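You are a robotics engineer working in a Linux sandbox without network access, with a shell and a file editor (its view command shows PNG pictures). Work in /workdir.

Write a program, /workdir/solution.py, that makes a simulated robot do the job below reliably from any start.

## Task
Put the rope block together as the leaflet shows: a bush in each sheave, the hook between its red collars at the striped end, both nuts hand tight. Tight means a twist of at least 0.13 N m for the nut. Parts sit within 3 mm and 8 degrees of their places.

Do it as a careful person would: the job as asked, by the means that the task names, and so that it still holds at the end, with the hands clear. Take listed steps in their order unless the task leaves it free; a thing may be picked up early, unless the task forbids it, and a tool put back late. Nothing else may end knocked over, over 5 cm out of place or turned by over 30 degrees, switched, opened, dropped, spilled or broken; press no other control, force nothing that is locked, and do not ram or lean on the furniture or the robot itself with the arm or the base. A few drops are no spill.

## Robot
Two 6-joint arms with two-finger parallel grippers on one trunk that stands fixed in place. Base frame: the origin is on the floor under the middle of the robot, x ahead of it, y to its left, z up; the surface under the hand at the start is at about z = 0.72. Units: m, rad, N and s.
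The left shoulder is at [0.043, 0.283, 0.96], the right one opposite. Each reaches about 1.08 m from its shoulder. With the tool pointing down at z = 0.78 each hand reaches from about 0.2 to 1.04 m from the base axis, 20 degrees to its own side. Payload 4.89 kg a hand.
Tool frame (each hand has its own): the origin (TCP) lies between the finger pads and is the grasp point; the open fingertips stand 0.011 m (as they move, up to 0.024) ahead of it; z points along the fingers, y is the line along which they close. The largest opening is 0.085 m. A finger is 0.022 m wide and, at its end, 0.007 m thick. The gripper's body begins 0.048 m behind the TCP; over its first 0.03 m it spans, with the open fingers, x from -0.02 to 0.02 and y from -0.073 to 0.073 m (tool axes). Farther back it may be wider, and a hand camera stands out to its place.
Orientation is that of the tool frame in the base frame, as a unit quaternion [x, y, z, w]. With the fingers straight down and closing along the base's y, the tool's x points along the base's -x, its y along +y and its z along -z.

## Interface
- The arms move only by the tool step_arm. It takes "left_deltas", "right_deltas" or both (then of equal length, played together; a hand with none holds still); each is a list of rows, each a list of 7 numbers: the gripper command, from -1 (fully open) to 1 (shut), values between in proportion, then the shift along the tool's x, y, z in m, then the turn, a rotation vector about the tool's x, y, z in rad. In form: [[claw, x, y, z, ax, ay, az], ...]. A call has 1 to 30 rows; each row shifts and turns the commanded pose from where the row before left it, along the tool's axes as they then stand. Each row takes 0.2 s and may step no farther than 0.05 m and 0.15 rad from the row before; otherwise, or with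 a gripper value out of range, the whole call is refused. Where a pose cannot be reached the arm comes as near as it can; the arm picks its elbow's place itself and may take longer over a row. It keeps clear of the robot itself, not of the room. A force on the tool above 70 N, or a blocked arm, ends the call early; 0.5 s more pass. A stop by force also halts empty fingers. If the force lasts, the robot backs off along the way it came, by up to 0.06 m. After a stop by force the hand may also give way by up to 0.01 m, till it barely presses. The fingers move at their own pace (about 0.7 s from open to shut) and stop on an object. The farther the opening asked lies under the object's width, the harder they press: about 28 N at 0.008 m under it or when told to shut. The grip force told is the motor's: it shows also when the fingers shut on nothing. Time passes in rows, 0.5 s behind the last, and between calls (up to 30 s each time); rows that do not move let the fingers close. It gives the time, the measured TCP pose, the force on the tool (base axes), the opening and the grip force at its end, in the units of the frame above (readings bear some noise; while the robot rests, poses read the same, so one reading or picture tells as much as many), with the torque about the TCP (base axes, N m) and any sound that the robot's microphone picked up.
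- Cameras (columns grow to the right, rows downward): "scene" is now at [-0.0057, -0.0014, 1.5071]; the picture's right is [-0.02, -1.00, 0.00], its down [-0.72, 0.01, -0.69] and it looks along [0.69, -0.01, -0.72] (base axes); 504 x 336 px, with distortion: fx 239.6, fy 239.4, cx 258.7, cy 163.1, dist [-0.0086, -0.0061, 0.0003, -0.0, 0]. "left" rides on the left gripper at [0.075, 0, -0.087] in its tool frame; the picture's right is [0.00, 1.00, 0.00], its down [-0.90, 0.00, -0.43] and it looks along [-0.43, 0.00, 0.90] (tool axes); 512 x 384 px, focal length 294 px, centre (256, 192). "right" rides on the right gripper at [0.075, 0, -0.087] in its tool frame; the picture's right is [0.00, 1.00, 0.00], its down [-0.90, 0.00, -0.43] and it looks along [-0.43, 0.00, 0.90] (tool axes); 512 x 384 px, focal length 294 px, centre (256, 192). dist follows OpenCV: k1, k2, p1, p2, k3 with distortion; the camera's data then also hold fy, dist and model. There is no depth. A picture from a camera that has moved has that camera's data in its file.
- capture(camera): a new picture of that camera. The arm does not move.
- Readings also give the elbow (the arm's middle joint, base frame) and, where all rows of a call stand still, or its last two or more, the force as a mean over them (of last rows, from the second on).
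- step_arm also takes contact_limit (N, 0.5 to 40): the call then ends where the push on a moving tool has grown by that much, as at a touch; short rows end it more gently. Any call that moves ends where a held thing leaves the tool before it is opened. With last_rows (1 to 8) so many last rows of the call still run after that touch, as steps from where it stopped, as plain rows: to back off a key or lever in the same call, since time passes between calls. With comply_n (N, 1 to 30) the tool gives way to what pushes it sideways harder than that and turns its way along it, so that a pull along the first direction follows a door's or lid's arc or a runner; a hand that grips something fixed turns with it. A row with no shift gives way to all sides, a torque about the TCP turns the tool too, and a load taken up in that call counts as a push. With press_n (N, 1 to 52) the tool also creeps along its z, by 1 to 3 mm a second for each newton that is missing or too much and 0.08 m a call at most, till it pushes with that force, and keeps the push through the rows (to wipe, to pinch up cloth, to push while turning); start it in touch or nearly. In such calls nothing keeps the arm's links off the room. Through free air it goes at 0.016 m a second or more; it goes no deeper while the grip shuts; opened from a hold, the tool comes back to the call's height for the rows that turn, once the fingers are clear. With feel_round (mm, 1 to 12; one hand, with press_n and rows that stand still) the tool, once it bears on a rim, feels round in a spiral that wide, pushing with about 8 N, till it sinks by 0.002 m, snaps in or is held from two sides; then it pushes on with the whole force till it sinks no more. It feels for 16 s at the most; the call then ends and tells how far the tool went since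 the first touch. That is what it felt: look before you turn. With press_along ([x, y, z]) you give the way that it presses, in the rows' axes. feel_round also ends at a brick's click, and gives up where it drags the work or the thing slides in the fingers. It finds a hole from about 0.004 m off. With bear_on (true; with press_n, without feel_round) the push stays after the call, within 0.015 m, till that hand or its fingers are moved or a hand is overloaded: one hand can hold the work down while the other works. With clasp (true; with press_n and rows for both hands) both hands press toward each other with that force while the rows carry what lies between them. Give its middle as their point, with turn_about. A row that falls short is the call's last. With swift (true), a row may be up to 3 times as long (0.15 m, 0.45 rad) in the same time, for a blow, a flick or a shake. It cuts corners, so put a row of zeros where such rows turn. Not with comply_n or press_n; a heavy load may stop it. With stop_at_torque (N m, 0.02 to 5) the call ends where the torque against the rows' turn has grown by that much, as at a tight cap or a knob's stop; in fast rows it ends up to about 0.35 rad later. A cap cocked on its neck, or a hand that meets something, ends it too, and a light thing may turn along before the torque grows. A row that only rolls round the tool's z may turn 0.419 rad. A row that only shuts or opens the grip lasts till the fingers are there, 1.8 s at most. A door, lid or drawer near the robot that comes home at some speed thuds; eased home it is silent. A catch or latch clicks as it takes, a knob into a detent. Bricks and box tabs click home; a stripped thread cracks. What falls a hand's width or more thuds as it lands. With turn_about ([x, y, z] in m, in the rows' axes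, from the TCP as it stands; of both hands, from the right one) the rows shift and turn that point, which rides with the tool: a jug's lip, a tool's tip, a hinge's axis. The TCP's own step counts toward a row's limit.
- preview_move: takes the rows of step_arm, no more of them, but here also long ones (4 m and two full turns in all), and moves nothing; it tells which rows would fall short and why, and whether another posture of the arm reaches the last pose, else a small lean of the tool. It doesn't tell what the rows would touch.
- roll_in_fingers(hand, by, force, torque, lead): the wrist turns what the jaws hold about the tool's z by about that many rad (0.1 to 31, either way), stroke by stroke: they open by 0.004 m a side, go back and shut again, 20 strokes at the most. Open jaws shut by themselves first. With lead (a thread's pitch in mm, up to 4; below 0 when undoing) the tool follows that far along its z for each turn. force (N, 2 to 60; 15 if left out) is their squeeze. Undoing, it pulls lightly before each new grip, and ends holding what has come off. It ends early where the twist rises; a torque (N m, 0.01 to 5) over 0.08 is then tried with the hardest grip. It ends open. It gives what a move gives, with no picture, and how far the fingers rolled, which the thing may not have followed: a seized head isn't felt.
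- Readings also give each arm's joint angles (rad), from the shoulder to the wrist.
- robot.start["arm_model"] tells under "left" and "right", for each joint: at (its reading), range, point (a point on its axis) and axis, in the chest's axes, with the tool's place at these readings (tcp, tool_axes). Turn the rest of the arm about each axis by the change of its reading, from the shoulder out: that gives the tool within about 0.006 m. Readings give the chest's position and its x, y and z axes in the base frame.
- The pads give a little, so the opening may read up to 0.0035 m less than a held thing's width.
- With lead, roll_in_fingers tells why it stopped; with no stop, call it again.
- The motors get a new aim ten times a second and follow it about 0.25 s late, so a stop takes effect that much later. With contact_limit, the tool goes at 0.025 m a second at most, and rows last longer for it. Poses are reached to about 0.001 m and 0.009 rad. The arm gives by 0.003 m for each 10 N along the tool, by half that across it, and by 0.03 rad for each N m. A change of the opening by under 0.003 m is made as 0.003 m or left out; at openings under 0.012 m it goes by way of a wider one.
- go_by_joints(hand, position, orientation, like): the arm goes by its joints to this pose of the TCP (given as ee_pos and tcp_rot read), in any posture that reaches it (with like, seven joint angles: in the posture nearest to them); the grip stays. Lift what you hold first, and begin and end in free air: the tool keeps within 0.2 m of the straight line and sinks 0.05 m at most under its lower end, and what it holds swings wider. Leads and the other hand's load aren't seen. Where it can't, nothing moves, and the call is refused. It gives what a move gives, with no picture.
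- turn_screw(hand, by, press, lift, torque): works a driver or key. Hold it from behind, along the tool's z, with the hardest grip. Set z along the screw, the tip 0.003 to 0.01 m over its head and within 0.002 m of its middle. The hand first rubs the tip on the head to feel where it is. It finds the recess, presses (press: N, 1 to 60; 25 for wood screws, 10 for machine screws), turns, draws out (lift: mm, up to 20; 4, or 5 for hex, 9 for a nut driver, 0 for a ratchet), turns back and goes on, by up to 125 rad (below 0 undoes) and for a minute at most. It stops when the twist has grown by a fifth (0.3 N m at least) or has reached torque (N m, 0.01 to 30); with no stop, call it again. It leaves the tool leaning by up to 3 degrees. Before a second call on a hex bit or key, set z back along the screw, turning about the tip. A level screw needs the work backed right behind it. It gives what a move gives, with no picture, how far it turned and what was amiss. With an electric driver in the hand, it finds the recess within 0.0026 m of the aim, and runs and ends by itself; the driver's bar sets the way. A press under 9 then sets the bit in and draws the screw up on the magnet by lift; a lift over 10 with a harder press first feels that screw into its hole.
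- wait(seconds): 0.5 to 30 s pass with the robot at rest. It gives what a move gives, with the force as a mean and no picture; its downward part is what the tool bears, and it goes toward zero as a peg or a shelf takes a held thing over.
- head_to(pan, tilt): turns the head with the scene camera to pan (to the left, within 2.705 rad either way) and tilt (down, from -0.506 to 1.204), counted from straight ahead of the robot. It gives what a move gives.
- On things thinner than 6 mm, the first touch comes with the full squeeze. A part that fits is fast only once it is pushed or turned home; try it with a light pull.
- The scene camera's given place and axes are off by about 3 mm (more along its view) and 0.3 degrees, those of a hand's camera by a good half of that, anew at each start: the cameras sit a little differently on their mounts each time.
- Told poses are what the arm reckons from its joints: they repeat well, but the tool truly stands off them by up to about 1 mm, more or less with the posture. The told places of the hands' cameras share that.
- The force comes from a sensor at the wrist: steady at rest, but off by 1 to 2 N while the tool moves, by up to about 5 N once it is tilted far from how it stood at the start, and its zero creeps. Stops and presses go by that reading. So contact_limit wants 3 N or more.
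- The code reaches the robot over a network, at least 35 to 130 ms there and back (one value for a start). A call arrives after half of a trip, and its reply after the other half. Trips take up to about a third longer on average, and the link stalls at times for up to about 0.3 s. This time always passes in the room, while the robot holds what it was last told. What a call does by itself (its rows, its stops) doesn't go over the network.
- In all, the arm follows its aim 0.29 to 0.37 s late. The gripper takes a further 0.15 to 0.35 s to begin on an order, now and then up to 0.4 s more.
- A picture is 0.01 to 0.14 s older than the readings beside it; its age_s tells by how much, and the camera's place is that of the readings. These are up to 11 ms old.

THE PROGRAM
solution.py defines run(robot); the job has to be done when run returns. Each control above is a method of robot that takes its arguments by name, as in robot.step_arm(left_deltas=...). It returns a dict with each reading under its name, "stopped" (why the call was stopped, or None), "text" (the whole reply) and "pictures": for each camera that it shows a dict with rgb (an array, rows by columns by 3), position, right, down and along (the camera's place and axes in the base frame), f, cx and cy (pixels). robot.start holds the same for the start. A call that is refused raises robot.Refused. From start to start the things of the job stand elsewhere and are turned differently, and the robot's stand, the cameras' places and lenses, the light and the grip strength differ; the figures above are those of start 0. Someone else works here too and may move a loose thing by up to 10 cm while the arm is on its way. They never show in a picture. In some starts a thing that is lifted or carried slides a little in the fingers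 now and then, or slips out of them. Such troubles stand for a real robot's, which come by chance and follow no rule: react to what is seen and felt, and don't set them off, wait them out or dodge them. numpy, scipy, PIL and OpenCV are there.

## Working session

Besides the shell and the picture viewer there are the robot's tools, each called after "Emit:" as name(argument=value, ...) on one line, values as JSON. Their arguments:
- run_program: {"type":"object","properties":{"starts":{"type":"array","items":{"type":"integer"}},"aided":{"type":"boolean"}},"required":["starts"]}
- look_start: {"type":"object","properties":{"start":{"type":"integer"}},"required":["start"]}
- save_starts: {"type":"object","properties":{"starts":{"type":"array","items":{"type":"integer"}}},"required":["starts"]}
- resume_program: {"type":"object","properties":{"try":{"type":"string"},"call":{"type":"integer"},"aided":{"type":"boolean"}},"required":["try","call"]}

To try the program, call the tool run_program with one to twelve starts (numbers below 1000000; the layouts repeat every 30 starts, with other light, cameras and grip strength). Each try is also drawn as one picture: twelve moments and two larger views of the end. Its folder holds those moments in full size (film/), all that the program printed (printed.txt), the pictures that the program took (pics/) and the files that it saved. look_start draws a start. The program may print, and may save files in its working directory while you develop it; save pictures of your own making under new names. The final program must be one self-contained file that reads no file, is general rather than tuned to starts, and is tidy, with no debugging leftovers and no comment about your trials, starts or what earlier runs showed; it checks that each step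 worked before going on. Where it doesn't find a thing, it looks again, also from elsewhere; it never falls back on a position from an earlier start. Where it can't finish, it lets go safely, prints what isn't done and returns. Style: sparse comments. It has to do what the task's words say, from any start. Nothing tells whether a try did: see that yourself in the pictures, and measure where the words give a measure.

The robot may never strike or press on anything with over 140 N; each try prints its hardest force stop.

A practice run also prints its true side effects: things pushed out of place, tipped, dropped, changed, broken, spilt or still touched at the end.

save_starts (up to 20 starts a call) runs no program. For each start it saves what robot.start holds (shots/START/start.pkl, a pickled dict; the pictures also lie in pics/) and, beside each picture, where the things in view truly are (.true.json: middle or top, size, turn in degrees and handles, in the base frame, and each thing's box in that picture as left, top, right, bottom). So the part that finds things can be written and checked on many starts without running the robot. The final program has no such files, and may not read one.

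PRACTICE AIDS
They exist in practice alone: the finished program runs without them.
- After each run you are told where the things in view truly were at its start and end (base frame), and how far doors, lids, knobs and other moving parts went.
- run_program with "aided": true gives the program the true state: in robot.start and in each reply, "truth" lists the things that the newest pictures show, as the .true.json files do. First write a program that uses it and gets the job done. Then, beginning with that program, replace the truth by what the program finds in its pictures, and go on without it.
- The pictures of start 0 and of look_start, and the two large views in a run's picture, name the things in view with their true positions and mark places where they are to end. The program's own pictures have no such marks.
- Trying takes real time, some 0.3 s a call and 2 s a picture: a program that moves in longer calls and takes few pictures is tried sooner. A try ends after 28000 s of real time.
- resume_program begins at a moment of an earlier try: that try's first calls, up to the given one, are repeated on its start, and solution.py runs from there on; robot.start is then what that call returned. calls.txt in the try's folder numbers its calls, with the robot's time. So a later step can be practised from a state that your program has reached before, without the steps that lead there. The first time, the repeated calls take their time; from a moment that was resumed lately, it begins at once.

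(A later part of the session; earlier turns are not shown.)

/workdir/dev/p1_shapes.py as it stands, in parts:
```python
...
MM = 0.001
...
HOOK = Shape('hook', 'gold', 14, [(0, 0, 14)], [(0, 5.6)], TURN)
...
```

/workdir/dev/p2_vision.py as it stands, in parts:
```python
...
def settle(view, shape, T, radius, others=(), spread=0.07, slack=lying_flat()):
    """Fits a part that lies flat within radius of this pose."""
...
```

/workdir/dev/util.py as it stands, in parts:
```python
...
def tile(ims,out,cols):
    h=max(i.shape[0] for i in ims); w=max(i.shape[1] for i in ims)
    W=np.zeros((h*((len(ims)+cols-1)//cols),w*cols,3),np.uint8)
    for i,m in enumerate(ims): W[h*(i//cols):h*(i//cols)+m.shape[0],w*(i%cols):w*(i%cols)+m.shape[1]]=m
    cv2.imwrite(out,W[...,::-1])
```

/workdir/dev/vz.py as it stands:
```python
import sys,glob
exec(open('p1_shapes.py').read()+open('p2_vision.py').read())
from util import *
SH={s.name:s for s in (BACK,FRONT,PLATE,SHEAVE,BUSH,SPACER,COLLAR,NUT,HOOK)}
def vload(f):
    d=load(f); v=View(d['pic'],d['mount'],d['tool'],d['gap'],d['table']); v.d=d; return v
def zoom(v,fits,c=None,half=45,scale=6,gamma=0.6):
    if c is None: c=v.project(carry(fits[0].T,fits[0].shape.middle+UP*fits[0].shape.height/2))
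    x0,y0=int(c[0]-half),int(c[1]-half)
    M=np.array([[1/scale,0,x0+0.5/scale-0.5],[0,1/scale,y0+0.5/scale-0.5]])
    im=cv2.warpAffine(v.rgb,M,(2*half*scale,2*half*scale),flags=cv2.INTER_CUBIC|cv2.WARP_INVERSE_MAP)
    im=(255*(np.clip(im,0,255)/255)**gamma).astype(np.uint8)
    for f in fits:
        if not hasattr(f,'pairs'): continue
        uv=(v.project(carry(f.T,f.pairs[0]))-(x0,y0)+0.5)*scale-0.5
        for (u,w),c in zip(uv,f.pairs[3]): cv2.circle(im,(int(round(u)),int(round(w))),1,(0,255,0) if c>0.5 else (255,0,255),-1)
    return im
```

```bash
cd /workdir; cut -c1-220 runs/013_start0/log.txt | sed -n '1,175p'
```

```text
[18 27s] survey (0.28, 0.0) missing [] [('bush', np.float64(0.41), [711.0, 206.0])]
[21 35s]   block OK back cheek m0.94 s1.00 c0.92 at [704.3 -14.3 718.6] 1.6 err [-0.7 -1.1 -1.4] tilt 0 dyaw -0.4
[23 38s]   block OK back cheek m0.94 s1.00 c0.91 at [703.9 -15.3 718.3] 1.5 err [-1.1 -2.1 -1.7] tilt 0 dyaw -0.5
[25 42s]   block OK back cheek m0.88 s1.00 c0.95 at [704.1 -14.3 718. ] 1.6 err [-0.9 -1.  -2. ] tilt 0 dyaw -0.4
[27 45s]   block OK back cheek m0.93 s1.00 c0.94 at [703.6 -13.5 718.1] 1.6 err [-1.4 -0.3 -1.9] tilt 0 dyaw -0.4
[29 48s]   block OK back cheek m0.92 s1.00 c0.89 at [704.7 -14.4 718.8] 1.5 err [-0.3 -1.2 -1.2] tilt 0 dyaw -0.5
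[29 48s] calibrated left True table 719.7 [-0.44 -0.28 -1.82]
[32 56s]   block OK back cheek m0.92 s1.00 c0.90 at [704.6 -10.3 718.7] 1.8 err [-0.4  2.9 -1.3] tilt 0 dyaw -0.2
[34 59s]   block OK back cheek m0.92 s1.00 c0.89 at [707.4 -12.  718.5] 1.8 err [ 2.4  1.2 -1.5] tilt 0 dyaw -0.2
[36 62s]   block OK back cheek m0.89 s1.00 c0.95 at [704.  -10.6 718.1] 1.8 err [-1.   2.6 -1.9] tilt 0 dyaw -0.2
[38 66s]   block OK back cheek m0.92 s1.00 c0.88 at [702.8 -12.9 718.3] 1.8 err [-2.2  0.3 -1.7] tilt 0 dyaw -0.2
[40 69s]   block OK back cheek m0.92 s1.00 c0.80 at [704.5 -10.6 719.2] 2.0 err [-0.5  2.7 -0.8] tilt 0 dyaw -0.0
[40 69s] calibrated right True table 719.7 [-1.92  0.6  -1.48]
[40 69s] === step 0 collar
[40 69s] take collar right [764. -92. 720.] twist -0 spare 0.134
[42 71s]   refit collar m0.96 s1.00 c1.00 at [764.  -95.  719.4] -0.0 err [ 1.   1.  -0.6] tilt 0
[45 75s]   refit collar m0.97 s1.00 c1.00 at [764.5 -94.9 719.1] -0.0 err [ 1.5  1.1 -0.9] tilt 0
[47 77s]   refit collar m0.94 s1.00 c1.00 at [764.2 -95.  719.6] -0.0 err [ 1.2  1.  -0.4] tilt 0
[48 79s]   gap 0.0239
[51 83s]   held collar m0.98 s0.62 c1.00 at [744.9  38.7 804.1] -12.9 err [0.9 0.7 0.1] tilt 0 moved [-0.28 -0.08  0.02] tilt 0.2 gap 0.0239
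[51 83s]   block OK back cheek m0.92 s0.88 c0.90 at [704.9 -12.7 719.9] 1.8 err [-0.1  0.5 -0.1] tilt 0 dyaw -0.2
[54 88s]   lower False left -0.4 xy [0.23 0.21] [-0.1, -0.2, -0.2]
[55 91s]   lower True left 1.7 xy [0.33 0.11] [0.2, 0.6, 1.0]
[60 97s]   block OK back cheek m0.90 s0.95 c0.91 at [705.3 -12.7 719.6] 1.8 err [ 1.3  0.6 -0.4] tilt 0 dyaw -0.2
[60 97s]   seated True collar m0.96 s0.80 c1.00 at [771.3 -10.1 723.7] 1.8 err [ 1.2  0.9 -0.3] tilt 0 off [0.1  0.46 0.13]
[60 97s] === step 1 spacer
[60 97s] take spacer right [742.  86. 720.] twist 3 spare 0.061
[62 100s]   refit spacer m1.00 s1.00 c1.00 at [741.8  83.9 718.6] -0.0 err [ 0.8  0.9 -0.9] tilt 0
[65 105s]   refit spacer m0.97 s1.00 c1.00 at [742.   84.3 718.4] -0.0 err [ 1.   1.3 -1.1] tilt 0
[67 108s]   refit spacer m0.97 s1.00 c1.00 at [741.8  84.  718.9] -0.0 err [ 0.8  1.  -0.6] tilt 0
[68 109s]   gap 0.017
[71 112s]   held spacer m0.91 s0.47 c0.94 at [727.7  68.  804.8] -28.2 err [ 1.7  1.  -1.7] tilt 1 moved [-0.41 -0.15  0.  ] tilt 0.2 gap 0.017
[71 112s]   block OK back cheek m0.88 s0.95 c0.95 at [705.1 -12.8 719.5] 1.8 err [ 1.1  0.5 -0.5] tilt 0 dyaw -0.2
[74 118s]   lower False left -0.4 xy [ 0.25 -0.07] [0.8, 0.0, -0.6]
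[75 122s]   lower True left 1.5 xy [ 0.25 -0.07] [0.6, 0.6, 0.6]
[80 128s]   block OK back cheek m0.83 s0.93 c0.82 at [705.  -12.7 719.7] 1.8 err [ 1.   0.6 -0.3] tilt 0 dyaw -0.2
[80 128s]   seated True spacer m0.96 s0.79 c0.90 at [654.2 -14.3 725.4] 1.8 err [0.2 0.7 1.9] tilt 0 off [-0.83  0.05  1.62]
[80 128s] === step 2 bush
[80 128s] take bush right [692. -96. 720.] twist -1 spare 0.202
[82 130s]   refit bush m0.97 s1.00 c1.00 at [691.6 -95.2 721.1] -0.0 err [0.6 0.8 1.6] tilt 0
[85 134s]   refit bush m0.93 s1.00 c1.00 at [691.  -95.4 721.2] 0.0 err [-0.   0.6  1.7] tilt 0
[87 136s]   refit bush m0.90 s1.00 c1.00 at [691.1 -95.1 720.7] -0.0 err [0.1 0.9 1.2] tilt 0
[88 138s]   gap 0.0201
[91 141s]   held bush m0.86 s0.56 c0.98 at [727.9  67.6 805.4] -13.0 err [-0.2  0.6  0.9] tilt 0 moved [-0.56 -0.03  0.01] tilt 0.4 gap 0.0201
[91 141s]   block OK back cheek m0.86 s0.92 c0.95 at [704.8 -12.9 719.8] 1.8 err [ 0.8  0.4 -0.2] tilt 0 dyaw -0.2
[94 147s]   lower False left -0.2 xy [0.06 0.25] [0.5, 0.0, 0.1]
[95 150s]   lower True left 2.8 xy [ 0.36 -0.05] [0.6, 0.4, 0.4]
[100 156s]   block OK back cheek m0.89 s0.91 c0.94 at [705.2 -13.  719.6] 1.8 err [ 1.2  0.3 -0.4] tilt 0 dyaw -0.2
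[100 156s]   seated True bush m0.92 s0.77 c1.00 at [704.7 -13.3 725.4] 1.8 err [-0.5  0.8  1.9] tilt 0 off [-0.48 -0.28  1.76]
[100 156s] === step 3 sheave
[100 156s] take sheave right [626. 210. 720.] twist 6 spare 0.063
[102 158s]   refit sheave m0.96 s1.00 c0.99 at [627.5 211.8 721.3] -0.0 err [-0.5 -0.2  1.3] tilt 0
[105 162s]   refit sheave m0.90 s1.00 c0.99 at [627.4 211.9 721.3] -0.0 err [-0.6 -0.1  1.3] tilt 0
[107 164s]   refit sheave m0.84 s1.00 c1.00 at [627.5 211.9 720.8] -0.0 err [-0.5 -0.1  0.8] tilt 0
[108 166s]   gap 0.0577
[111 170s]   held sheave m0.81 s0.89 c0.89 at [727.9  67.1 807.3] -43.1 err [-0.   0.2  0.3] tilt 0 moved [-0.41 -0.13  0.17] tilt 0.4 gap 0.0577
[111 170s]   block OK back cheek m0.84 s0.79 c0.99 at [704.9 -12.8 719.9] 1.8 err [ 0.9  0.5 -0.1] tilt 0 dyaw -0.2
[114 175s]   lower False left -0.1 xy [0.56 0.2 ] [0.1, 0.4, -2.2]
[115 178s]   lower True left 17.9 xy [0.76 0.1 ] [0.7, 0.8, -2.3]
[116 196s]   felt sheave [  2.2   1.1 -17.5] 
[121 203s]   block OK back cheek m0.84 s0.78 c0.00 at [707.  -11.6 719.7] -0.6 err [ 1.   0.3 -0.3] tilt 0 dyaw 0.4
[121 203s]   seated True sheave m0.95 s0.93 c0.94 at [707.2 -11.8 726.3] -0.6 err [0.1 0.2 2.3] tilt 0 off [ 0.28 -0.18  2.61]
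[121 203s] === step 4 middle plate
[121 203s] take middle plate left [751. 193. 733.] twist -48 spare 0.184
[124 210s]   refit middle plate m0.99 s1.00 c1.00 at [751.5 194.  734.4] -55.8 err [-1.1 -0.9  0.4] tilt 0 dyaw 0.2
[127 214s]   refit middle plate m0.99 s1.00 c1.00 at [751.2 194.2 734.2] -55.8 err [-1.3 -0.8  0.2] tilt 0 dyaw 0.2
[129 216s]   refit middle plate m0.97 s1.00 c1.00 at [751.3 193.8 733.8] -55.8 err [-1.2 -1.2 -0.2] tilt 0 dyaw 0.2
[130 218s]   gap 0.066
[133 223s]   held middle plate m0.95 s0.84 c1.00 at [730.7  67.3 814. ] -1.0 err [-0.3 -1.4  0.1] tilt 1 dyaw 0.0 moved [ 1.62 -1.06 -0.16] tilt 0.3 gap 0.066
[133 223s]   block OK back cheek m0.78 s0.70 c0.93 at [705.2 -13.  719.8] -0.7 err [-0.8 -1.1 -0.2] tilt 0 dyaw 0.3
[136 228s]   lower False left 0.4 xy [ 0.29 -0.02] [-0.6, 0.1, -0.9]
[137 230s]   lower True left 28.9 xy [-0.01  0.08] [0.2, 0.0, -1.7]
[138 249s]   felt middle plate [ -0.1   1.5 -27.8] 
[143 256s]   block OK back cheek m0.80 s0.49 c0.00 at [705.3 -11.9 719.2] -2.1 err [-0.8 -1.1 -0.8] tilt 0 dyaw -0.1
[143 256s]   seated True middle plate m0.97 s0.88 c1.00 at [705.4 -11.7 740.9] -1.5 err [-0.6 -1.2 -0.2] tilt 0 dyaw -0.5 off [0.17 0.17 0.62]
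[143 256s] === step 5 hook
[143 256s] shift front cheek
[143 256s] take front cheek right [705. -13. 720.] twist -20 spare 0.149
[146 264s] TROUBLE the front cheek is not where it was
[146 264s]   refit front cheek m0.33 s0.23 c0.00 at [710.4  -9.8 719.7] 177.5 err [-134.6 -258.5  -14.3] tilt 0 dyaw -126.5
[146 264s]   gap 0.0853
[146 264s] === step 5 hook
[146 264s] take hook right [877. -45. 719.] twist -89 spare 0.036
[148 267s]   refit hook m0.63 s1.00 c0.99 at [876.4 -44.7 720.9] -113.6 err [1.4 1.  0.9] tilt 0 dyaw 0.4
[151 271s]   refit hook m0.62 s0.85 c1.00 at [876.4 -44.9 719.1] -113.9 err [ 1.2  0.9 -0.9] tilt 0 dyaw 0.1
[153 274s]   refit hook m0.68 s0.79 c0.99 at [876.8 -45.1 719. ] -114.1 err [ 1.5  0.8 -1. ] tilt 0 dyaw -0.1
[154 275s]   gap 0.0127
[157 281s]   held hook m0.72 s0.67 c0.96 at [684.2  20.6 804.3] -1.1 err [ 0.2  1.8 -1.6] tilt 0 dyaw -0.1 moved [ 0.02 -0.37  0.14] tilt 0.3 gap 0.0127
[157 281s]   block OK back cheek m0.76 s0.48 c0.00 at [706.2  -9.9 719.9] -2.2 err [ 0.2  0.8 -0.1] tilt 0 dyaw -0.2
[160 286s]   lower False left 0.3 xy [-0.11 -0.06] [1.0, 1.0, 0.5]
[161 289s]   lower False left -0.4 xy [0.29 0.24] [-0.2, 0.3, -1.2]
[166 295s]   block OK back cheek m0.85 s0.62 c0.00 at [706.7 -10.6 719.8] -1.5 err [ 0.7  0.2 -0.2] tilt 0 dyaw 0.5
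[166 295s]   seated True hook m0.47 s0.91 c0.89 at [771.2 -13.3 736. ] -1.0 err [-0.7  0.8  0.5] tilt 5 dyaw 1.0 off [-1.42 -0.91  0.26]
[166 295s] === step 6 collar
[166 295s] take collar left [620. -82. 720.] twist 2 spare 0.159
[169 303s]   refit collar m0.97 s1.00 c1.00 at [618.9 -83.6 718.7] 0.0 err [-0.1 -1.6 -1.3] tilt 0
[172 307s]   refit collar m0.95 s1.00 c1.00 at [619.  -83.9 719. ] 0.0 err [ 0.  -1.9 -1. ] tilt 0
[174 309s]   refit collar m0.94 s1.00 c1.00 at [618.7 -83.6 719.5] 0.0 err [-0.3 -1.6 -0.5] tilt 0
[175 311s]   gap 0.0239
[178 314s]   held collar m0.92 s0.59 c1.00 at [749.7  37.1 804.9] 28.4 err [-0.3 -0.9 -1.1] tilt 0 moved [ 0.5  -1.12 -0.02] tilt 0.5 gap 0.0239
[178 314s]   block OK back cheek m0.84 s0.47 c0.00 at [705.1 -11.8 719.7] -1.8 err [-0.9 -1.  -0.3] tilt 0 dyaw 0.2
[181 320s]   lower False left 0.4 xy [0.41 0.12] [-0.7, 0.6, -0.2]
[182 322s]   lower False left 1.8 xy [ 0.31 -0.08] [-1.0, -0.1, 3.4]
[187 328s]   block OK back cheek m0.83 s0.41 c0.00 at [705.  -12.2 719.5] -1.7 err [-1.  -1.4 -0.5] tilt 0 dyaw 0.3
[187 328s]   seated True collar m0.93 s0.79 c1.00 at [771.1 -14.1 750.5] -1.7 err [-0.6 -1.1 -0.5] tilt 5 off [0.13 0.02 1.  ]
[187 328s] === step 7 spacer
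[187 328s] take spacer left [618. 111. 719.] twist 2 spare 0.276
[189 330s]   refit spacer m0.97 s1.00 c1.00 at [616.5 109.1 718.8] 0.0 err [-0.5 -0.9 -0.7] tilt 0
[192 334s]   refit spacer m0.94 s1.00 c1.00 at [616.7 109.4 718.8] 0.0 err [-0.3 -0.6 -0.7] tilt 0
[194 336s]   refit spacer m0.97 s1.00 c1.00 at [616.5 109.3 719.1] 0.0 err [-0.5 -0.7 -0.4] tilt 0
[195 338s]   gap 0.018
[198 341s]   held spacer m0.98 s0.47 c1.00 at [731.1  36.  804.9] 13.2 err [ 0.  -1.  -0.6] tilt 0 moved [ 0.11 -1.23 -0.01] tilt 0.2 gap 0.018
[198 341s]   block OK back cheek m0.84 s0.50 c0.00 at [704.7 -12.1 719.9] -1.8 err [-1.3 -1.4 -0.1] tilt 0 dyaw 0.2
[201 346s]   lower False left 0.0 xy [-0.14  0.1 ] [0.3, -0.2, -0.1]
[202 349s]   lower True left 1.1 xy [ 0.26 -0.3 ] [0.3, 0.0, 0.7]
[207 355s]   block OK back cheek m0.84 s0.47 c0.00 at [704.4 -12.4 719.8] -1.7 err [-1.7 -1.6 -0.2] tilt 0 dyaw 0.3
[207 355s]   seated True spacer m0.99 s0.77 c1.00 at [654.6 -10.8 744.9] -1.7 err [-0.2 -0.8  0.4] tilt 0 off [0.22 0.03 0.09]
[207 355s] === step 8 bush
[207 355s] take bush right [605. -25. 720.] twist 6 spare 0.240
[210 363s]   refit bush m0.97 s1.00 c1.00 at [606.  -23.2 721.1] -0.0 err [0.  0.8 1.6] tilt 0
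[213 366s]   refit bush m0.94 s1.00 c1.00 at [606.1 -23.1 721.2] -0.0 err [0.1 0.9 1.7] tilt 0
[215 369s]   refit bush m0.84 s1.00 c1.00 at [606.  -23.6 720.7] -0.0 err [0.  0.4 1.2] tilt 0
[216 370s]   gap 0.0201
[219 374s]   held bush m0.87 s0.55 c0.95 at [731.9  66.  804.9] -31.3 err [-0.1  1.   0.4] tilt 0 moved [-0.75 -0.1   0.03] tilt 0.3 gap 0.0201
[219 374s]   block OK back cheek m0.80 s0.58 c0.00 at [706.4 -10.2 719.9] -1.9 err [ 0.4  0.6 -0.1] tilt 0 dyaw 0.1
[222 380s]   lower False left -0.1 xy [0.05 0.06] [-0.3, 0.0, -0.5]
[223 382s]   lower True left 2.7 xy [ 0.05 -0.24] [-0.4, 0.5, 0.5]
[228 387s]   block OK back cheek m0.80 s0.38 c0.00 at [706.5 -10.4 719.7] -1.6 err [ 0.5  0.4 -0.3] tilt 0 dyaw 0.4
[228 387s]   seated True bush m0.84 s0.80 c1.00 at [706.6 -10.3 744.9] -1.6 err [0.5 0.7 0.4] tilt 0 off [0.06 0.09 0.25]
[228 387s] === step 9 sheave
[228 387s] take sheave left [616. 349. 721.] twist -7 spare 0.355
[231 393s]   refit sheave m0.97 s1.00 c0.98 at [615.  349.9 721.8] 0.0 err [-2.  -1.1  1.8] tilt 0
[234 397s]   refit sheave m0.90 s1.00 c0.96 at [615.  349.9 721.5] 0.0 err [-2.  -1.1  1.5] tilt 0
[236 400s]   refit sheave m0.80 s1.00 c0.98 at [615.1 350.  720.8] 0.0 err [-1.9 -1.   0.8] tilt 0
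[237 402s]   gap 0.0577
[240 406s]   held sheave m0.86 s0.90 c0.91 at [729.4 -92.4 807.5] -1.4 err [-1.6 -1.4  0.5] tilt 0 moved [-0.09 -1.06  0.05] tilt 0.2 gap 0.0577
[240 406s]   block OK back cheek m0.72 s0.50 c0.00 at [705.2 -12.2 720. ] -1.7 err [-0.8 -1.4  0. ] tilt 0 dyaw 0.3
[243 412s]   lower False left -0.0 xy [0.04 0.02] [-0.2, 0.7, -2.0]
[244 415s]   lower True left 2.8 xy [-0.16 -0.08] [-0.4, 0.4, -2.4]
[249 420s]   block OK back cheek m0.80 s0.31 c0.00 at [705.1 -12.3 719.6] -1.7 err [-0.9 -1.5 -0.4] tilt 0 dyaw 0.3
[249 420s]   seated True sheave m0.84 s1.00 c0.96 at [704.8 -12.5 747.1] -1.7 err [-2.2 -1.5  2.1] tilt 0 off [-0.34 -0.21  2.49]
[249 420s] === step 10 front cheek
[249 420s] take front cheek left [832. 254. 734.] twist -54 spare 0.122
[251 423s]   refit front cheek m0.98 s1.00 c0.99 at [831.2 254.4 733.9] -55.8 err [-1.3 -1.2 -0.1] tilt 0 dyaw 0.2
[254 427s]   refit front cheek m0.93 s1.00 c1.00 at [831.3 254.7 734. ] -55.9 err [-1.2 -0.9  0. ] tilt 0 dyaw 0.1
[256 429s]   refit front cheek m0.90 s0.95 c1.00 at [831.4 254.5 733.9] -55.8 err [-1.1 -1.1 -0.1] tilt 0 dyaw 0.2
[257 431s]   gap 0.066
[260 435s]   held front cheek m0.91 s0.84 c1.00 at [731.6  65.6 814.6] -1.9 err [-0.4 -0.7 -0.4] tilt 0 dyaw 0.1 moved [ 1.32 -1.07 -0.04] tilt 0.2 gap 0.066
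[260 435s]   block OK back cheek m0.82 s0.43 c0.00 at [705.  -11.1 720.4] -1.4 err [-1.  -0.3  0.4] tilt 0 dyaw 0.6
[263 441s]   lower False left 0.2 xy [ 0.29 -0.72] [0.2, -0.6, -1.8]
[264 443s]   lower True left 2.4 xy [ 0.49 -0.52] [-0.3, 0.3, -1.6]
[269 449s]   block OK back cheek m0.77 s0.23 c0.00 at [705.1 -12.2 719.5] -1.6 err [-0.9 -1.4 -0.5] tilt 0 dyaw 0.4
[269 449s]   seated True front cheek m0.93 s0.86 c1.00 at [705.6 -11.9 762.4] -1.5 err [-0.4 -1.1 -0.5] tilt 1 dyaw -0.5 off [0.53 0.32 0.9 ]
[269 449s] === step 11 nut
[269 449s] take nut left [ 590. -263.  720.] twist 3 spare 0.045
[271 451s]   refit nut m1.00 s1.00 c1.00 at [ 590.  -263.4  720.4] -10.4 err [-1.  -1.4  0.9] tilt 0 dyaw -0.4
[274 455s]   refit nut m0.99 s1.00 c1.00 at [ 590.2 -263.2  720.5] -10.1 err [-0.8 -1.2  1. ] tilt 0 dyaw -0.1
[276 458s]   refit nut m0.97 s1.00 c1.00 at [ 589.8 -263.2  720.6] -9.8 err [-1.2 -1.2  1.1] tilt 0 dyaw 0.2
[277 459s]   gap 0.0167
[280 465s]   held nut m0.92 s0.69 c0.98 at [665.2  10.4 802.7] 96.9 err [-0.8 -1.6  0.2] tilt 0 dyaw 1.9 moved [ 1.01 -1.05  0.01] tilt 0.2 gap 0.0167
[280 465s]   block OK back cheek m0.77 s0.39 c0.00 at [704.7 -12.4 719.6] -1.6 err [-1.3 -1.6 -0.4] tilt 0 dyaw 0.4
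[283 470s]   lower True left -0.0 xy [0.14 0.03] [1.1, 0.2, -4.8]
[284 487s]   felt nut [-1.6 -1.4 -0.6] 
[285 489s]   lower True left 9.5 xy [-0.2  0.4] [2.8, -1.7, -0.4]
[286 494s]   stroke None z 802.1 yaw -115 [0.0, 0.4, -3.2] [-0.08, -0.06, 0.02] 0.0167
[290 508s]   stroke None z 802.1 yaw -115 [0.1, 0.8, -0.4] [-0.11, -0.03, 0.04] 0.0167
[294 523s]   stroke None z 802.2 yaw -115 [-0.5, 0.5, 4.5] [-0.01, -0.01, 0.01] 0.0167
[298 538s]   stroke None z 800.0 yaw -115 [0.2, 0.2, -0.7] [-0.03, 0.0, 0.01] 0.0167
[302 554s]   stroke None z 800.0 yaw -115 [-0.1, 0.0, -0.1] [0.02, -0.04, 0.03] 0.0167
[306 568s]   stroke None z 800.0 yaw -116 [-0.2, 0.8, 4.7] [-0.03, 0.03, 0.02] 0.0167
[310 584s]   stroke None z 797.3 yaw -115 [0.5, 0.4, -2.7] [-0.1, 0.01, 0.0] 0.0167
[314 599s]   stroke None z 797.4 yaw -115 [0.8, 0.6, -0.2] [-0.09, -0.07, 0.03] 0.0167
[318 613s]   stroke None z 797.6 yaw -115 [-0.9, 0.7, 4.1] [0.0, 0.0, 0.04] 0.0167
[322 628s]   stroke None z 795.1 yaw -115 [0.1, 0.8, -2.5] [-0.14, -0.05, -0.01] 0.0167
[326 643s]   stroke None z 795.4 yaw -116 [0.0, 0.2, -0.4] [-0.01, 0.03, 0.04] 0.0167
```

View /workdir/runs/013_start0/film.png

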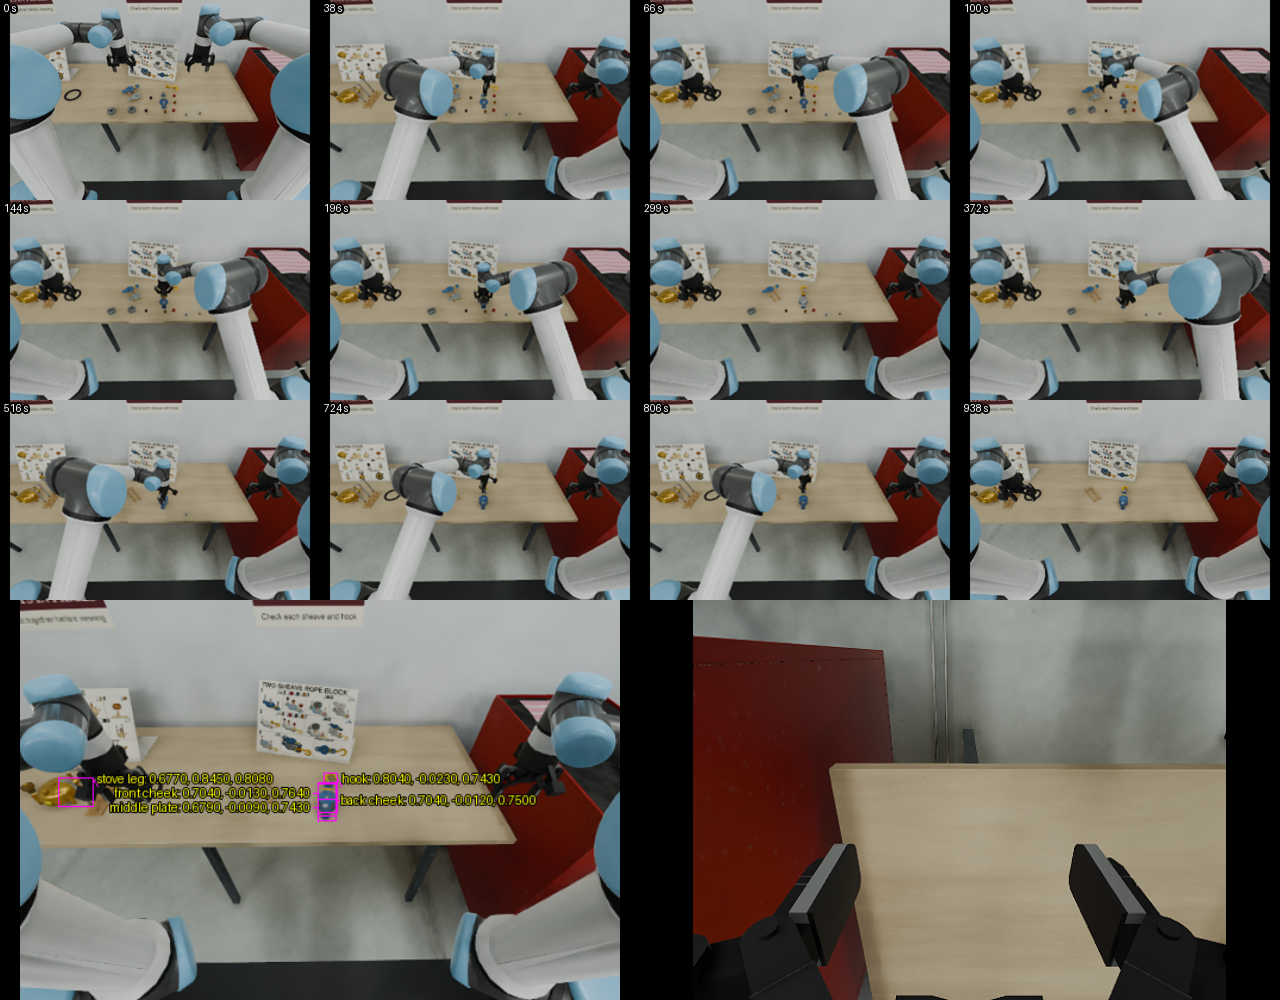

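```bash
cd /workdir; cut -c1-200 runs/013_start0/log.txt | sed -n '176,230p'; echo; echo ---- 11; grep -n -A22 "step 4 middle" runs/013_start11/log.txt | cut -c1-220 | head -34
```

```text
[331 665s]   stroke None z 795.2 yaw -115 [-0.1, 0.7, -2.9] [-0.13, -0.05, 0.04] 0.0167
[335 679s]    stopped: stopped in row 12 (left hand): the torque grew by the amount asked; the commanded pose is now the measured one
[335 679s]   stroke stopped in row 12 (left hand): the torqu z 795.8 yaw 28 [0.5, 0.5, -0.2] [-0.04, 0.05, -0.09] 0.0167
[340 685s]   block OK back cheek m0.77 s0.41 c0.00 at [700.  -13.8 720. ] -3.8 err [-1.1 -1.3  0. ] tilt 0 dyaw 0.2
[340 685s]   seated True nut m0.97 s0.83 c1.00 at [649.7 -10.7 768. ] -1.9 err [-1.4 -1.7  2.5] tilt 0 dyaw -0.9 off [-0.4  -0.32  2.  ]
[340 685s] === step 12 nut
[340 685s] take nut left [ 580. -168.  720.] twist 19 spare 0.126
[342 688s]   refit nut m1.00 s1.00 c1.00 at [ 580.  -167.9  719.9] 10.4 err [-1.  -0.9  0.4] tilt 0 dyaw -0.6
[345 692s]   refit nut m1.00 s1.00 c1.00 at [ 579.6 -168.   720.2] 10.6 err [-1.4 -1.   0.7] tilt 0 dyaw -0.4
[347 694s]   refit nut m0.99 s1.00 c1.00 at [ 579.6 -167.9  720.4] 10.5 err [-1.4 -0.9  0.9] tilt 0 dyaw -0.5
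[348 696s]   gap 0.0167
[351 701s]   held nut m1.00 s0.69 c0.94 at [765.1 -17.5 804.8] 97.8 err [-0.9 -1.6  0.3] tilt 0 dyaw 0.8 moved [ 0.65 -1.07 -0.01] tilt 0.4 gap 0.0167
[351 701s]   block OK back cheek m0.77 s0.43 c0.00 at [700.5 -13.8 719.7] -3.9 err [-0.5 -1.3 -0.3] tilt 0 dyaw 0.1
[354 707s]   lower True left -0.6 xy [0.   0.42] [1.7, 1.0, -1.8]
[355 724s]   felt nut [-2.6  0.2 -1.3] 
[356 726s]   lower True left 8.1 xy [0.2 0.5] [-3.5, -1.5, -0.1]
[357 731s]   stroke None z 800.9 yaw -111 [0.7, -2.3, 0.0] [-0.02, 0.04, 0.02] 0.0167
[361 746s]   stroke None z 800.9 yaw -112 [-0.6, -0.1, -0.8] [0.03, 0.0, 0.01] 0.0167
[365 762s]   stroke None z 801.0 yaw -112 [-0.2, 0.2, -0.4] [-0.01, -0.07, 0.01] 0.0167
[369 777s]   stroke None z 800.5 yaw -112 [0.7, -2.2, 4.3] [-0.08, 0.09, 0.04] 0.0167
[373 792s]   stroke None z 798.3 yaw -112 [-0.5, 0.7, -0.2] [-0.07, -0.03, 0.02] 0.0167
[377 806s]   stroke None z 798.7 yaw -112 [-0.2, 1.0, 4.5] [-0.05, -0.03, 0.04] 0.0167
[381 821s]   stroke None z 796.2 yaw -112 [0.0, 0.8, -0.3] [-0.1, -0.03, 0.04] 0.0167
[385 835s]   stroke None z 796.2 yaw -112 [0.1, 0.6, 0.0] [-0.11, -0.02, 0.02] 0.0167
[389 850s]   stroke None z 796.1 yaw -112 [0.2, 0.0, -2.7] [0.0, -0.02, -0.01] 0.0167
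[394 873s]   stroke None z 796.0 yaw -112 [-0.4, 0.3, -2.1] [-0.05, -0.09, 0.02] 0.0167
[399 895s]   stroke None z 796.3 yaw -113 [-0.3, 0.9, 0.0] [-0.09, -0.04, 0.02] 0.0167
[404 916s]   stroke None z 793.6 yaw -113 [3.2, -0.8, -0.1] [-0.16, -0.06, 0.11] 0.017
[408 928s]    stopped: stopped in row 6 (left hand): the torque grew by the amount asked; the commanded pose is now the measured one
[408 928s]   stroke stopped in row 6 (left hand): the torque z 794.5 yaw 50 [0.0, 0.4, -1.0] [-0.1, -0.09, -0.05] 0.017
[413 934s]   block OK back cheek m0.71 s0.38 c0.00 at [694.7 -12.8 719.7] -6.4 err [-1.4 -1.6 -0.3] tilt 0 dyaw -0.4
[413 934s]   seated True nut m0.53 s0.85 c0.86 at [760.4 -20.6 768.2] -4.9 err [-0.6 -1.6  2.7] tilt 0 dyaw -25.9 off [ 0.17 -0.5   2.59]
[414 938s] END done 13

---- 11
66:[123 179s] === step 4 middle plate
67-[123 179s] take middle plate left [709. 403. 733.] twist -105 spare 0.264
68-[125 181s]   refit middle plate m1.00 s1.00 c1.00 at [709.6 403.4 734. ] -95.2 err [-1.9 -0.7 -0. ] tilt 0 dyaw -0.2
69-[128 184s]   refit middle plate m1.00 s1.00 c1.00 at [709.5 403.4 734.1] -95.2 err [-1.9 -0.7  0.1] tilt 0 dyaw -0.2
70-[130 186s]   refit middle plate m0.99 s1.00 c1.00 at [709.4 403.  733.9] -95.2 err [-2.  -1.  -0.1] tilt 0 dyaw -0.2
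71-[131 188s]   gap 0.0659
72-[134 192s]   held middle plate m0.97 s0.84 c1.00 at [872.2 232.2 810.6] -43.1 err [-1.2 -1.2  0.6] tilt 0 dyaw -0.1 moved [ 2.48 -0.9   0.31] tilt 0.1 gap 0.0659
73-[134 192s]   block OK back cheek m0.83 s0.67 c0.98 at [801.9 189.9 719.9] -42.8 err [-1.3 -1.5 -0.1] tilt 0 dyaw 0.2
74-[137 198s]   lower False left 0.5 xy [0.45 0.17] [0.2, -1.3, 0.4]
75-[138 200s]   lower True left 26.5 xy [0.05 0.77] [0.0, -0.5, -0.6]
76-[139 217s]   felt middle plate [-3.5 -2.2 -3.3] 
77-[142 219s] TROUBLE the middle plate has slid in the fingers
78-[142 219s]   held middle plate m0.26 s0.84 c0.94 at [876.6 231.5 809.3] -39.1 err [-0.6 -2.8 -5.7] tilt 17 dyaw 4.9 moved [0. 0. 0.] tilt 0.1 gap 0.0659
79-[145 226s]   lower True left 2.3 xy [0.22 0.2 ] [0.8, -0.7, 0.4]
80:[147 229s] === step 4 middle plate
81-[147 229s] take middle plate left [624.  19. 719.] twist -45 spare 0.221
82-[150 231s]   refit middle plate m1.00 s1.00 c1.00 at [624.2  17.9 720. ] -71.0 err [-1.3 -1.  -0. ] tilt 0 dyaw -0.0
83-[153 235s]   refit middle plate m1.00 s1.00 c1.00 at [624.3  17.9 719.7] -71.0 err [-1.2 -1.  -0.3] tilt 0 dyaw -0.0
84-[155 237s]   refit middle plate m1.00 s1.00 c1.00 at [624.2  18.  719.8] -71.0 err [-1.3 -0.9 -0.2] tilt 0 dyaw -0.0
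85-[156 239s]   gap 0.0659
86-[159 243s]   held middle plate m0.96 s0.85 c1.00 at [872.8 230.8 809.8] -43.8 err [-1.5 -1.4 -0.3] tilt 0 dyaw 0.2 moved [ 2.19 -0.91  0.05] tilt 0.1 gap 0.0659
87-[159 243s]   block OK back cheek m0.81 s0.69 c0.00 at [797.7 188.4 719.7] -43.4 err [-1.5 -1.1 -0.3] tilt 0 dyaw -0.4
88-[162 248s]   lower False left 0.5 xy [ 0.47 -0.56] [0.5, -0.4, 0.4]
89-[163 251s]   lower True left 2.2 xy [0.37 0.14] [0.4, 0.2, 0.4]
90-[168 256s]   block OK back cheek m0.85 s0.47 c0.00 at [798.4 187.4 719.4] -43.3 err [-1.8 -1.1 -0.6] tilt 0 dyaw -0.3
91-[168 256s]   seated True middle plate m0.98 s0.88 c1.00 at [798.4 187.  741.1] -43.5 err [-2.  -1.3  0.1] tilt 0 dyaw -0.5 off [ 0.21 -0.29  0.72]
92-[168 256s] === step 5 hook
93-[168 256s] shift hook
94-[168 256s] take hook right [821. -56. 721.] twist -71 spare 0.079
95-[171 264s]   refit hook m0.68 s1.00 c0.99 at [821.3 -56.6 721.3] -95.0 err [ 2.6 -0.6  1.3] tilt 0 dyaw -0.0
96-[174 268s]   refit hook m0.73 s0.84 c1.00 at [821.6 -56.6 720.2] -95.2 err [ 2.8 -0.6  0.2] tilt 0 dyaw -0.2
97-[177 271s]   refit hook m0.69 s0.80 c0.99 at [821.3 -56.8 720. ] -95.2 err [ 2.5 -0.8 -0. ] tilt 0 dyaw -0.2
98-[178 273s]   gap 0.0132
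99-[182 280s]   lower True left 2.2 xy [0.24 0.02] [-0.2, -0.7, 0.6]
```

```bash
cd /workdir; echo ---- 22; awk '/step 5 hook/{f=1} /step 10/{f=0} f' runs/013_start22/log.txt | grep -v "block OK" | cut -c1-200
```

```text
---- 22
[158 251s] === step 5 hook
[158 251s] take hook right [ 821. -231.  720.] twist -61 spare 0.132
[161 258s]   refit hook m0.48 s1.00 c1.00 at [ 820.9 -228.9  720.9] -97.9 err [0.1 0.3 0.9] tilt 0 dyaw 0.1
[164 262s] TROUBLE the hook is not where it was
[164 262s]   refit hook m0.42 s0.85 c1.00 at [ 821.3 -228.8  720.4] -97.8 err [0.6 0.3 0.4] tilt 0 dyaw 0.2
[164 262s]   gap 0.0288
[168 267s] === step 5 hook
[168 267s] take hook right [ 822. -229.  720.] twist -61 spare 0.131
[170 270s]   refit hook m0.48 s1.00 c1.00 at [ 820.8 -229.1  721.4] -98.3 err [-0.3  0.   1.4] tilt 0 dyaw -0.3
[173 274s]   refit hook m0.46 s0.85 c1.00 at [ 821.8 -229.1  720.2] -97.8 err [ 1.  -0.   0.2] tilt 0 dyaw 0.2
[175 276s] TROUBLE the hook is not where it was
[175 276s]   refit hook m0.45 s0.81 c0.99 at [ 821.3 -229.   720.6] -97.8 err [0.6 0.1 0.6] tilt 0 dyaw 0.2
[175 276s]   gap 0.0285
[179 282s] === step 5 hook
[179 282s] take hook right [ 822. -229.  720.] twist -61 spare 0.131
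[181 285s] TROUBLE the hook is not where it was
[181 285s]   refit hook m0.44 s1.00 c1.00 at [ 821.3 -229.3  720.5] -98.0 err [ 0.4 -0.2  0.5] tilt 0 dyaw -0.0
[181 285s]   gap 0.0851
[183 288s] === step 5 hook
[183 288s] take hook right [ 822. -229.  720.] twist -61 spare 0.131
[185 291s]   refit hook m0.48 s1.00 c1.00 at [ 820.8 -229.   721.3] -98.3 err [-0.2  0.1  1.3] tilt 0 dyaw -0.3
[188 294s]   refit hook m0.46 s0.85 c1.00 at [ 821.6 -228.9  720.5] -97.8 err [0.9 0.2 0.5] tilt 0 dyaw 0.2
[190 296s]   refit hook m0.52 s0.79 c0.99 at [ 821.3 -229.1  720.9] -97.6 err [ 0.8 -0.   0.9] tilt 0 dyaw 0.4
[191 298s]   gap 0.0128
[194 304s]   held hook m0.50 s0.67 c0.94 at [730.5 -83.5 804.7] 13.2 err [-1.   0.   0.7] tilt 0 dyaw 0.2 moved [0.81 0.52 0.09] tilt 0.0 gap 0.0128
[197 309s]   lower False left 0.1 xy [0.46 0.11] [-0.5, -0.3, -1.2]
[198 312s]   lower False left 1.6 xy [ 0.36 -0.09] [1.0, 0.5, 1.8]
[203 317s]   seated True hook m0.53 s0.90 c0.89 at [823.8 -98.1 737.9] 14.1 err [-0.7  1.1  1.7] tilt 5 dyaw 2.1 off [-0.52 -0.61  0.78]
[203 317s] === step 6 collar
[203 317s] take collar right [ 727. -322.  720.] twist 3 spare 0.239
[205 320s]   refit collar m0.89 s1.00 c1.00 at [ 729.5 -320.1  717.8] -0.0 err [ 1.5 -0.1 -2.2] tilt 0
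[208 323s]   refit collar m0.79 s1.00 c1.00 at [ 730.4 -320.3  718.3] -0.0 err [ 2.4 -0.3 -1.7] tilt 0
[211 326s]   refit collar m0.68 s1.00 c1.00 at [ 729.3 -320.1  719.8] -0.0 err [ 1.3 -0.1 -0.2] tilt 0
[212 328s]   gap 0.024
[215 332s]   held collar m0.77 s0.60 c0.99 at [789.4 -54.  805.8] 12.5 err [ 0.4 -0.  -0.2] tilt 0 moved [0.58 0.28 0.02] tilt 0.1 gap 0.024
[218 337s]   lower False left 1.3 xy [0.33 0.06] [1.2, 1.4, 1.9]
[221 339s]   held collar m0.85 s0.60 c0.99 at [789.4 -54.  805. ] 12.4 err [ 0.3 -0.   0. ] tilt 0 moved [-0.07  0.03  0.03] tilt 0.1 gap 0.024
[224 344s]   lower False left 0.5 xy [-0.03  0.44] [1.5, 0.9, 0.7]
[225 346s]   lower False left 1.2 xy [0.57 0.44] [0.3, -0.3, 2.8]
[230 352s]   seated True collar m0.68 s0.79 c0.99 at [824.9 -97.5 752.3] 12.6 err [ 1.  -0.4  1.3] tilt 5 off [ 0.81 -0.43  1.11]
[230 352s] === step 7 spacer
[230 352s] take spacer right [ 892. -253.  719.] twist -2 spare 0.062
[232 354s]   refit spacer m0.93 s1.00 c1.00 at [ 891.3 -252.4  717.1] -0.0 err [ 1.3 -0.4 -2.4] tilt 0
[235 357s]   refit spacer m0.89 s1.00 c1.00 at [ 892.4 -252.4  716.9] -0.0 err [ 2.4 -0.4 -2.6] tilt 0
[237 360s]   refit spacer m0.86 s1.00 c1.00 at [ 891.8 -252.4  718.7] -0.0 err [ 1.8 -0.4 -0.8] tilt 0
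[238 361s]   gap 0.0179
[241 364s]   held spacer m0.73 s0.49 c0.96 at [ 801.2 -183.7  805.3] 12.1 err [ 2.2  0.4 -1.2] tilt 1 moved [0.56 0.46 0.02] tilt 0.2 gap 0.0179
[244 369s]   lower False left 0.1 xy [0.15 0.26] [0.8, 0.4, 0.4]
[245 370s]   lower True left 32.2 xy [0.85 0.26] [1.1, -0.3, -0.7]
[246 390s]   felt spacer [ -2.1   2.  -33.2] 
[251 396s]   seated True spacer m0.75 s0.77 c1.00 at [ 708.8 -120.7  745.4] 10.5 err [0.9 0.3 0.9] tilt 0 off [0.99 0.24 0.58]
[251 396s] === step 8 bush
[251 396s] take bush right [ 601. -213.  719.] twist 7 spare 0.336
[253 398s]   refit bush m0.90 s1.00 c1.00 at [ 600.  -211.8  721.1] -0.0 err [0.  0.2 1.6] tilt 0
[256 402s]   refit bush m0.77 s1.00 c1.00 at [ 599.7 -211.9  720.8] 0.0 err [-0.3  0.1  1.3] tilt 0
[258 404s]   refit bush m0.69 s1.00 c1.00 at [ 600.  -211.3  720.8] 0.0 err [0.  0.7 1.3] tilt 0
[259 406s]   gap 0.0192
[262 409s] TROUBLE the bush has slid in the fingers
[262 409s]   held bush m0.20 s0.63 c0.16 at [ 799.5 -187.8  804.9] -4.8 err [ 3.4 -2.8 12.4] tilt 0 moved [0. 0. 0.] tilt 0.1 gap 0.0192
[265 414s]   lower True left 14.1 xy [ 0.27 -0.04] [1.1, -0.2, 0.8]
[267 417s] === step 8 bush
[267 417s] take bush right [620.   0. 720.] twist -1 spare 0.212
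[270 420s]   refit bush m0.78 s1.00 c1.00 at [620.   -0.  720.2] 10.2 err [ 1.  -0.   0.7] tilt 0
[273 423s]   refit bush m0.74 s1.00 c1.00 at [619.8   0.1 720.6] 10.2 err [0.8 0.1 1.1] tilt 0
[275 425s]   refit bush m0.71 s1.00 c1.00 at [619.6   0.1 721.2] 10.2 err [0.6 0.1 1.7] tilt 0
[276 427s]   gap 0.0192
[279 430s]   held bush m0.64 s0.50 c0.95 at [ 796.1 -186.   804.8] -4.6 err [ 0.1 -0.   1.3] tilt 0 moved [0.66 0.36 0.03] tilt 0.0 gap 0.0192
[282 436s]   lower True left 3.3 xy [-0.13  0.13] [-0.1, 0.7, 0.4]
[283 455s]   felt bush [ -1.   -2.6 -22.4] 
[284 456s]   lower True left 1.9 xy [0.1 0.2] [3.0, -2.1, 0.4]
[289 462s]   seated True bush m0.69 s0.62 c1.00 at [ 756.2 -113.9  744.7] 11.9 err [1.2 0.1 0.2] tilt 0 off [ 0.68  0.42 -1.55]
[289 462s] === step 9 sheave
[289 462s] take sheave right [592. 232. 722.] twist 3 spare 0.069
[291 465s]   refit sheave m0.91 s1.00 c1.00 at [590.8 232.1 723.2] -0.0 err [-1.2 -0.9  3.2] tilt 0
[294 468s]   refit sheave m0.85 s1.00 c1.00 at [590.9 232.1 722.9] -0.0 err [-1.1 -0.9  2.9] tilt 0
[296 470s]   refit sheave m0.71 s1.00 c1.00 at [591.  232.1 722.6] -0.0 err [-1.  -0.9  2.6] tilt 0
[297 472s]   gap 0.0579
[299 476s]    stopped: stopped in row 6 (right hand): the held thing left the tool; the commanded pose is now the measured one
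[299 476s] TROUBLE the sheave slipped out of the fingers
[302 478s] === step 9 sheave
[302 478s] take sheave right [665. 121. 722.] twist -2 spare 0.099
[304 481s]   refit sheave m0.93 s1.00 c1.00 at [664.2 120.8 723.5] -0.0 err [-0.8 -1.2  3.5] tilt 0
[307 485s]   refit sheave m0.81 s1.00 c1.00 at [664.3 120.9 723.1] -0.0 err [-0.7 -1.1  3.1] tilt 0
[309 487s]   refit sheave m0.73 s1.00 c1.00 at [664.4 121.2 722.4] -0.0 err [-0.6 -0.8  2.4] tilt 0
[310 489s]   gap 0.0579
[311 490s]    stopped: stopped in row 4 (right hand): the held thing left the tool; the commanded pose is now the measured one
[311 490s] TROUBLE the sheave slipped out of the fingers
[314 493s] === step 9 sheave
[314 493s] take sheave right [665. 121. 723.] twist -2 spare 0.099
[316 496s]   refit sheave m0.92 s1.00 c1.00 at [664.7 120.6 723.6] -0.0 err [-1.3 -1.4  3.6] tilt 0
[319 500s]   refit sheave m0.79 s1.00 c1.00 at [664.8 120.7 723. ] -0.0 err [-1.2 -1.3  3. ] tilt 0
[321 502s]   refit sheave m0.72 s1.00 c1.00 at [665.1 121.2 722.3] -0.0 err [-0.9 -0.8  2.3] tilt 0
[322 503s]   gap 0.0579
[325 507s]   held sheave m0.68 s0.90 c0.72 at [764.2 -31.1 806.8] -18.4 err [-0.8  0.   2.8] tilt 0 moved [-0.35  0.24  0.18] tilt 0.2 gap 0.0579
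[328 512s]   lower False left 0.3 xy [-0.46  0.25] [0.8, -0.2, -1.3]
[329 514s]   lower True left 3.2 xy [-0.16  0.05] [0.5, -0.2, -2.0]
[334 519s]   seated True sheave m0.80 s0.97 c0.99 at [ 754.6 -114.3  748.3] 11.5 err [-0.5 -0.3  3.3] tilt 0 off [-1.41 -0.45  2.31]
```

```bash
cd /workdir/dev; sed -i 's/SH={s.name:s for s in (BACK,/SH={s.name:s for s in (REST,BACK,/' vz.py; cat > t.py <<'E'
exec(open('vz.py').read())
ims=[]
R='../runs/013_start22/'
for n in (262,302,314,325,188):
    v=vload(R+'v%04d.pkl'%n); ims.append(cv2.resize(v.rgb.astype(np.uint8),(640,480),interpolation=cv2.INTER_CUBIC))
v=vload(R+'v0188.pkl'); T=[T for n,T in v.d['parts'] if n=='hook'][0]
f=settle(v,HOOK,T,5*MM); print(f.match)
ims.append(zoom(v,[f],half=120,scale=2,gamma=0.8))
tile(ims,'m.png',3)
E
python3 t.py
```

```text
0.44275674
```

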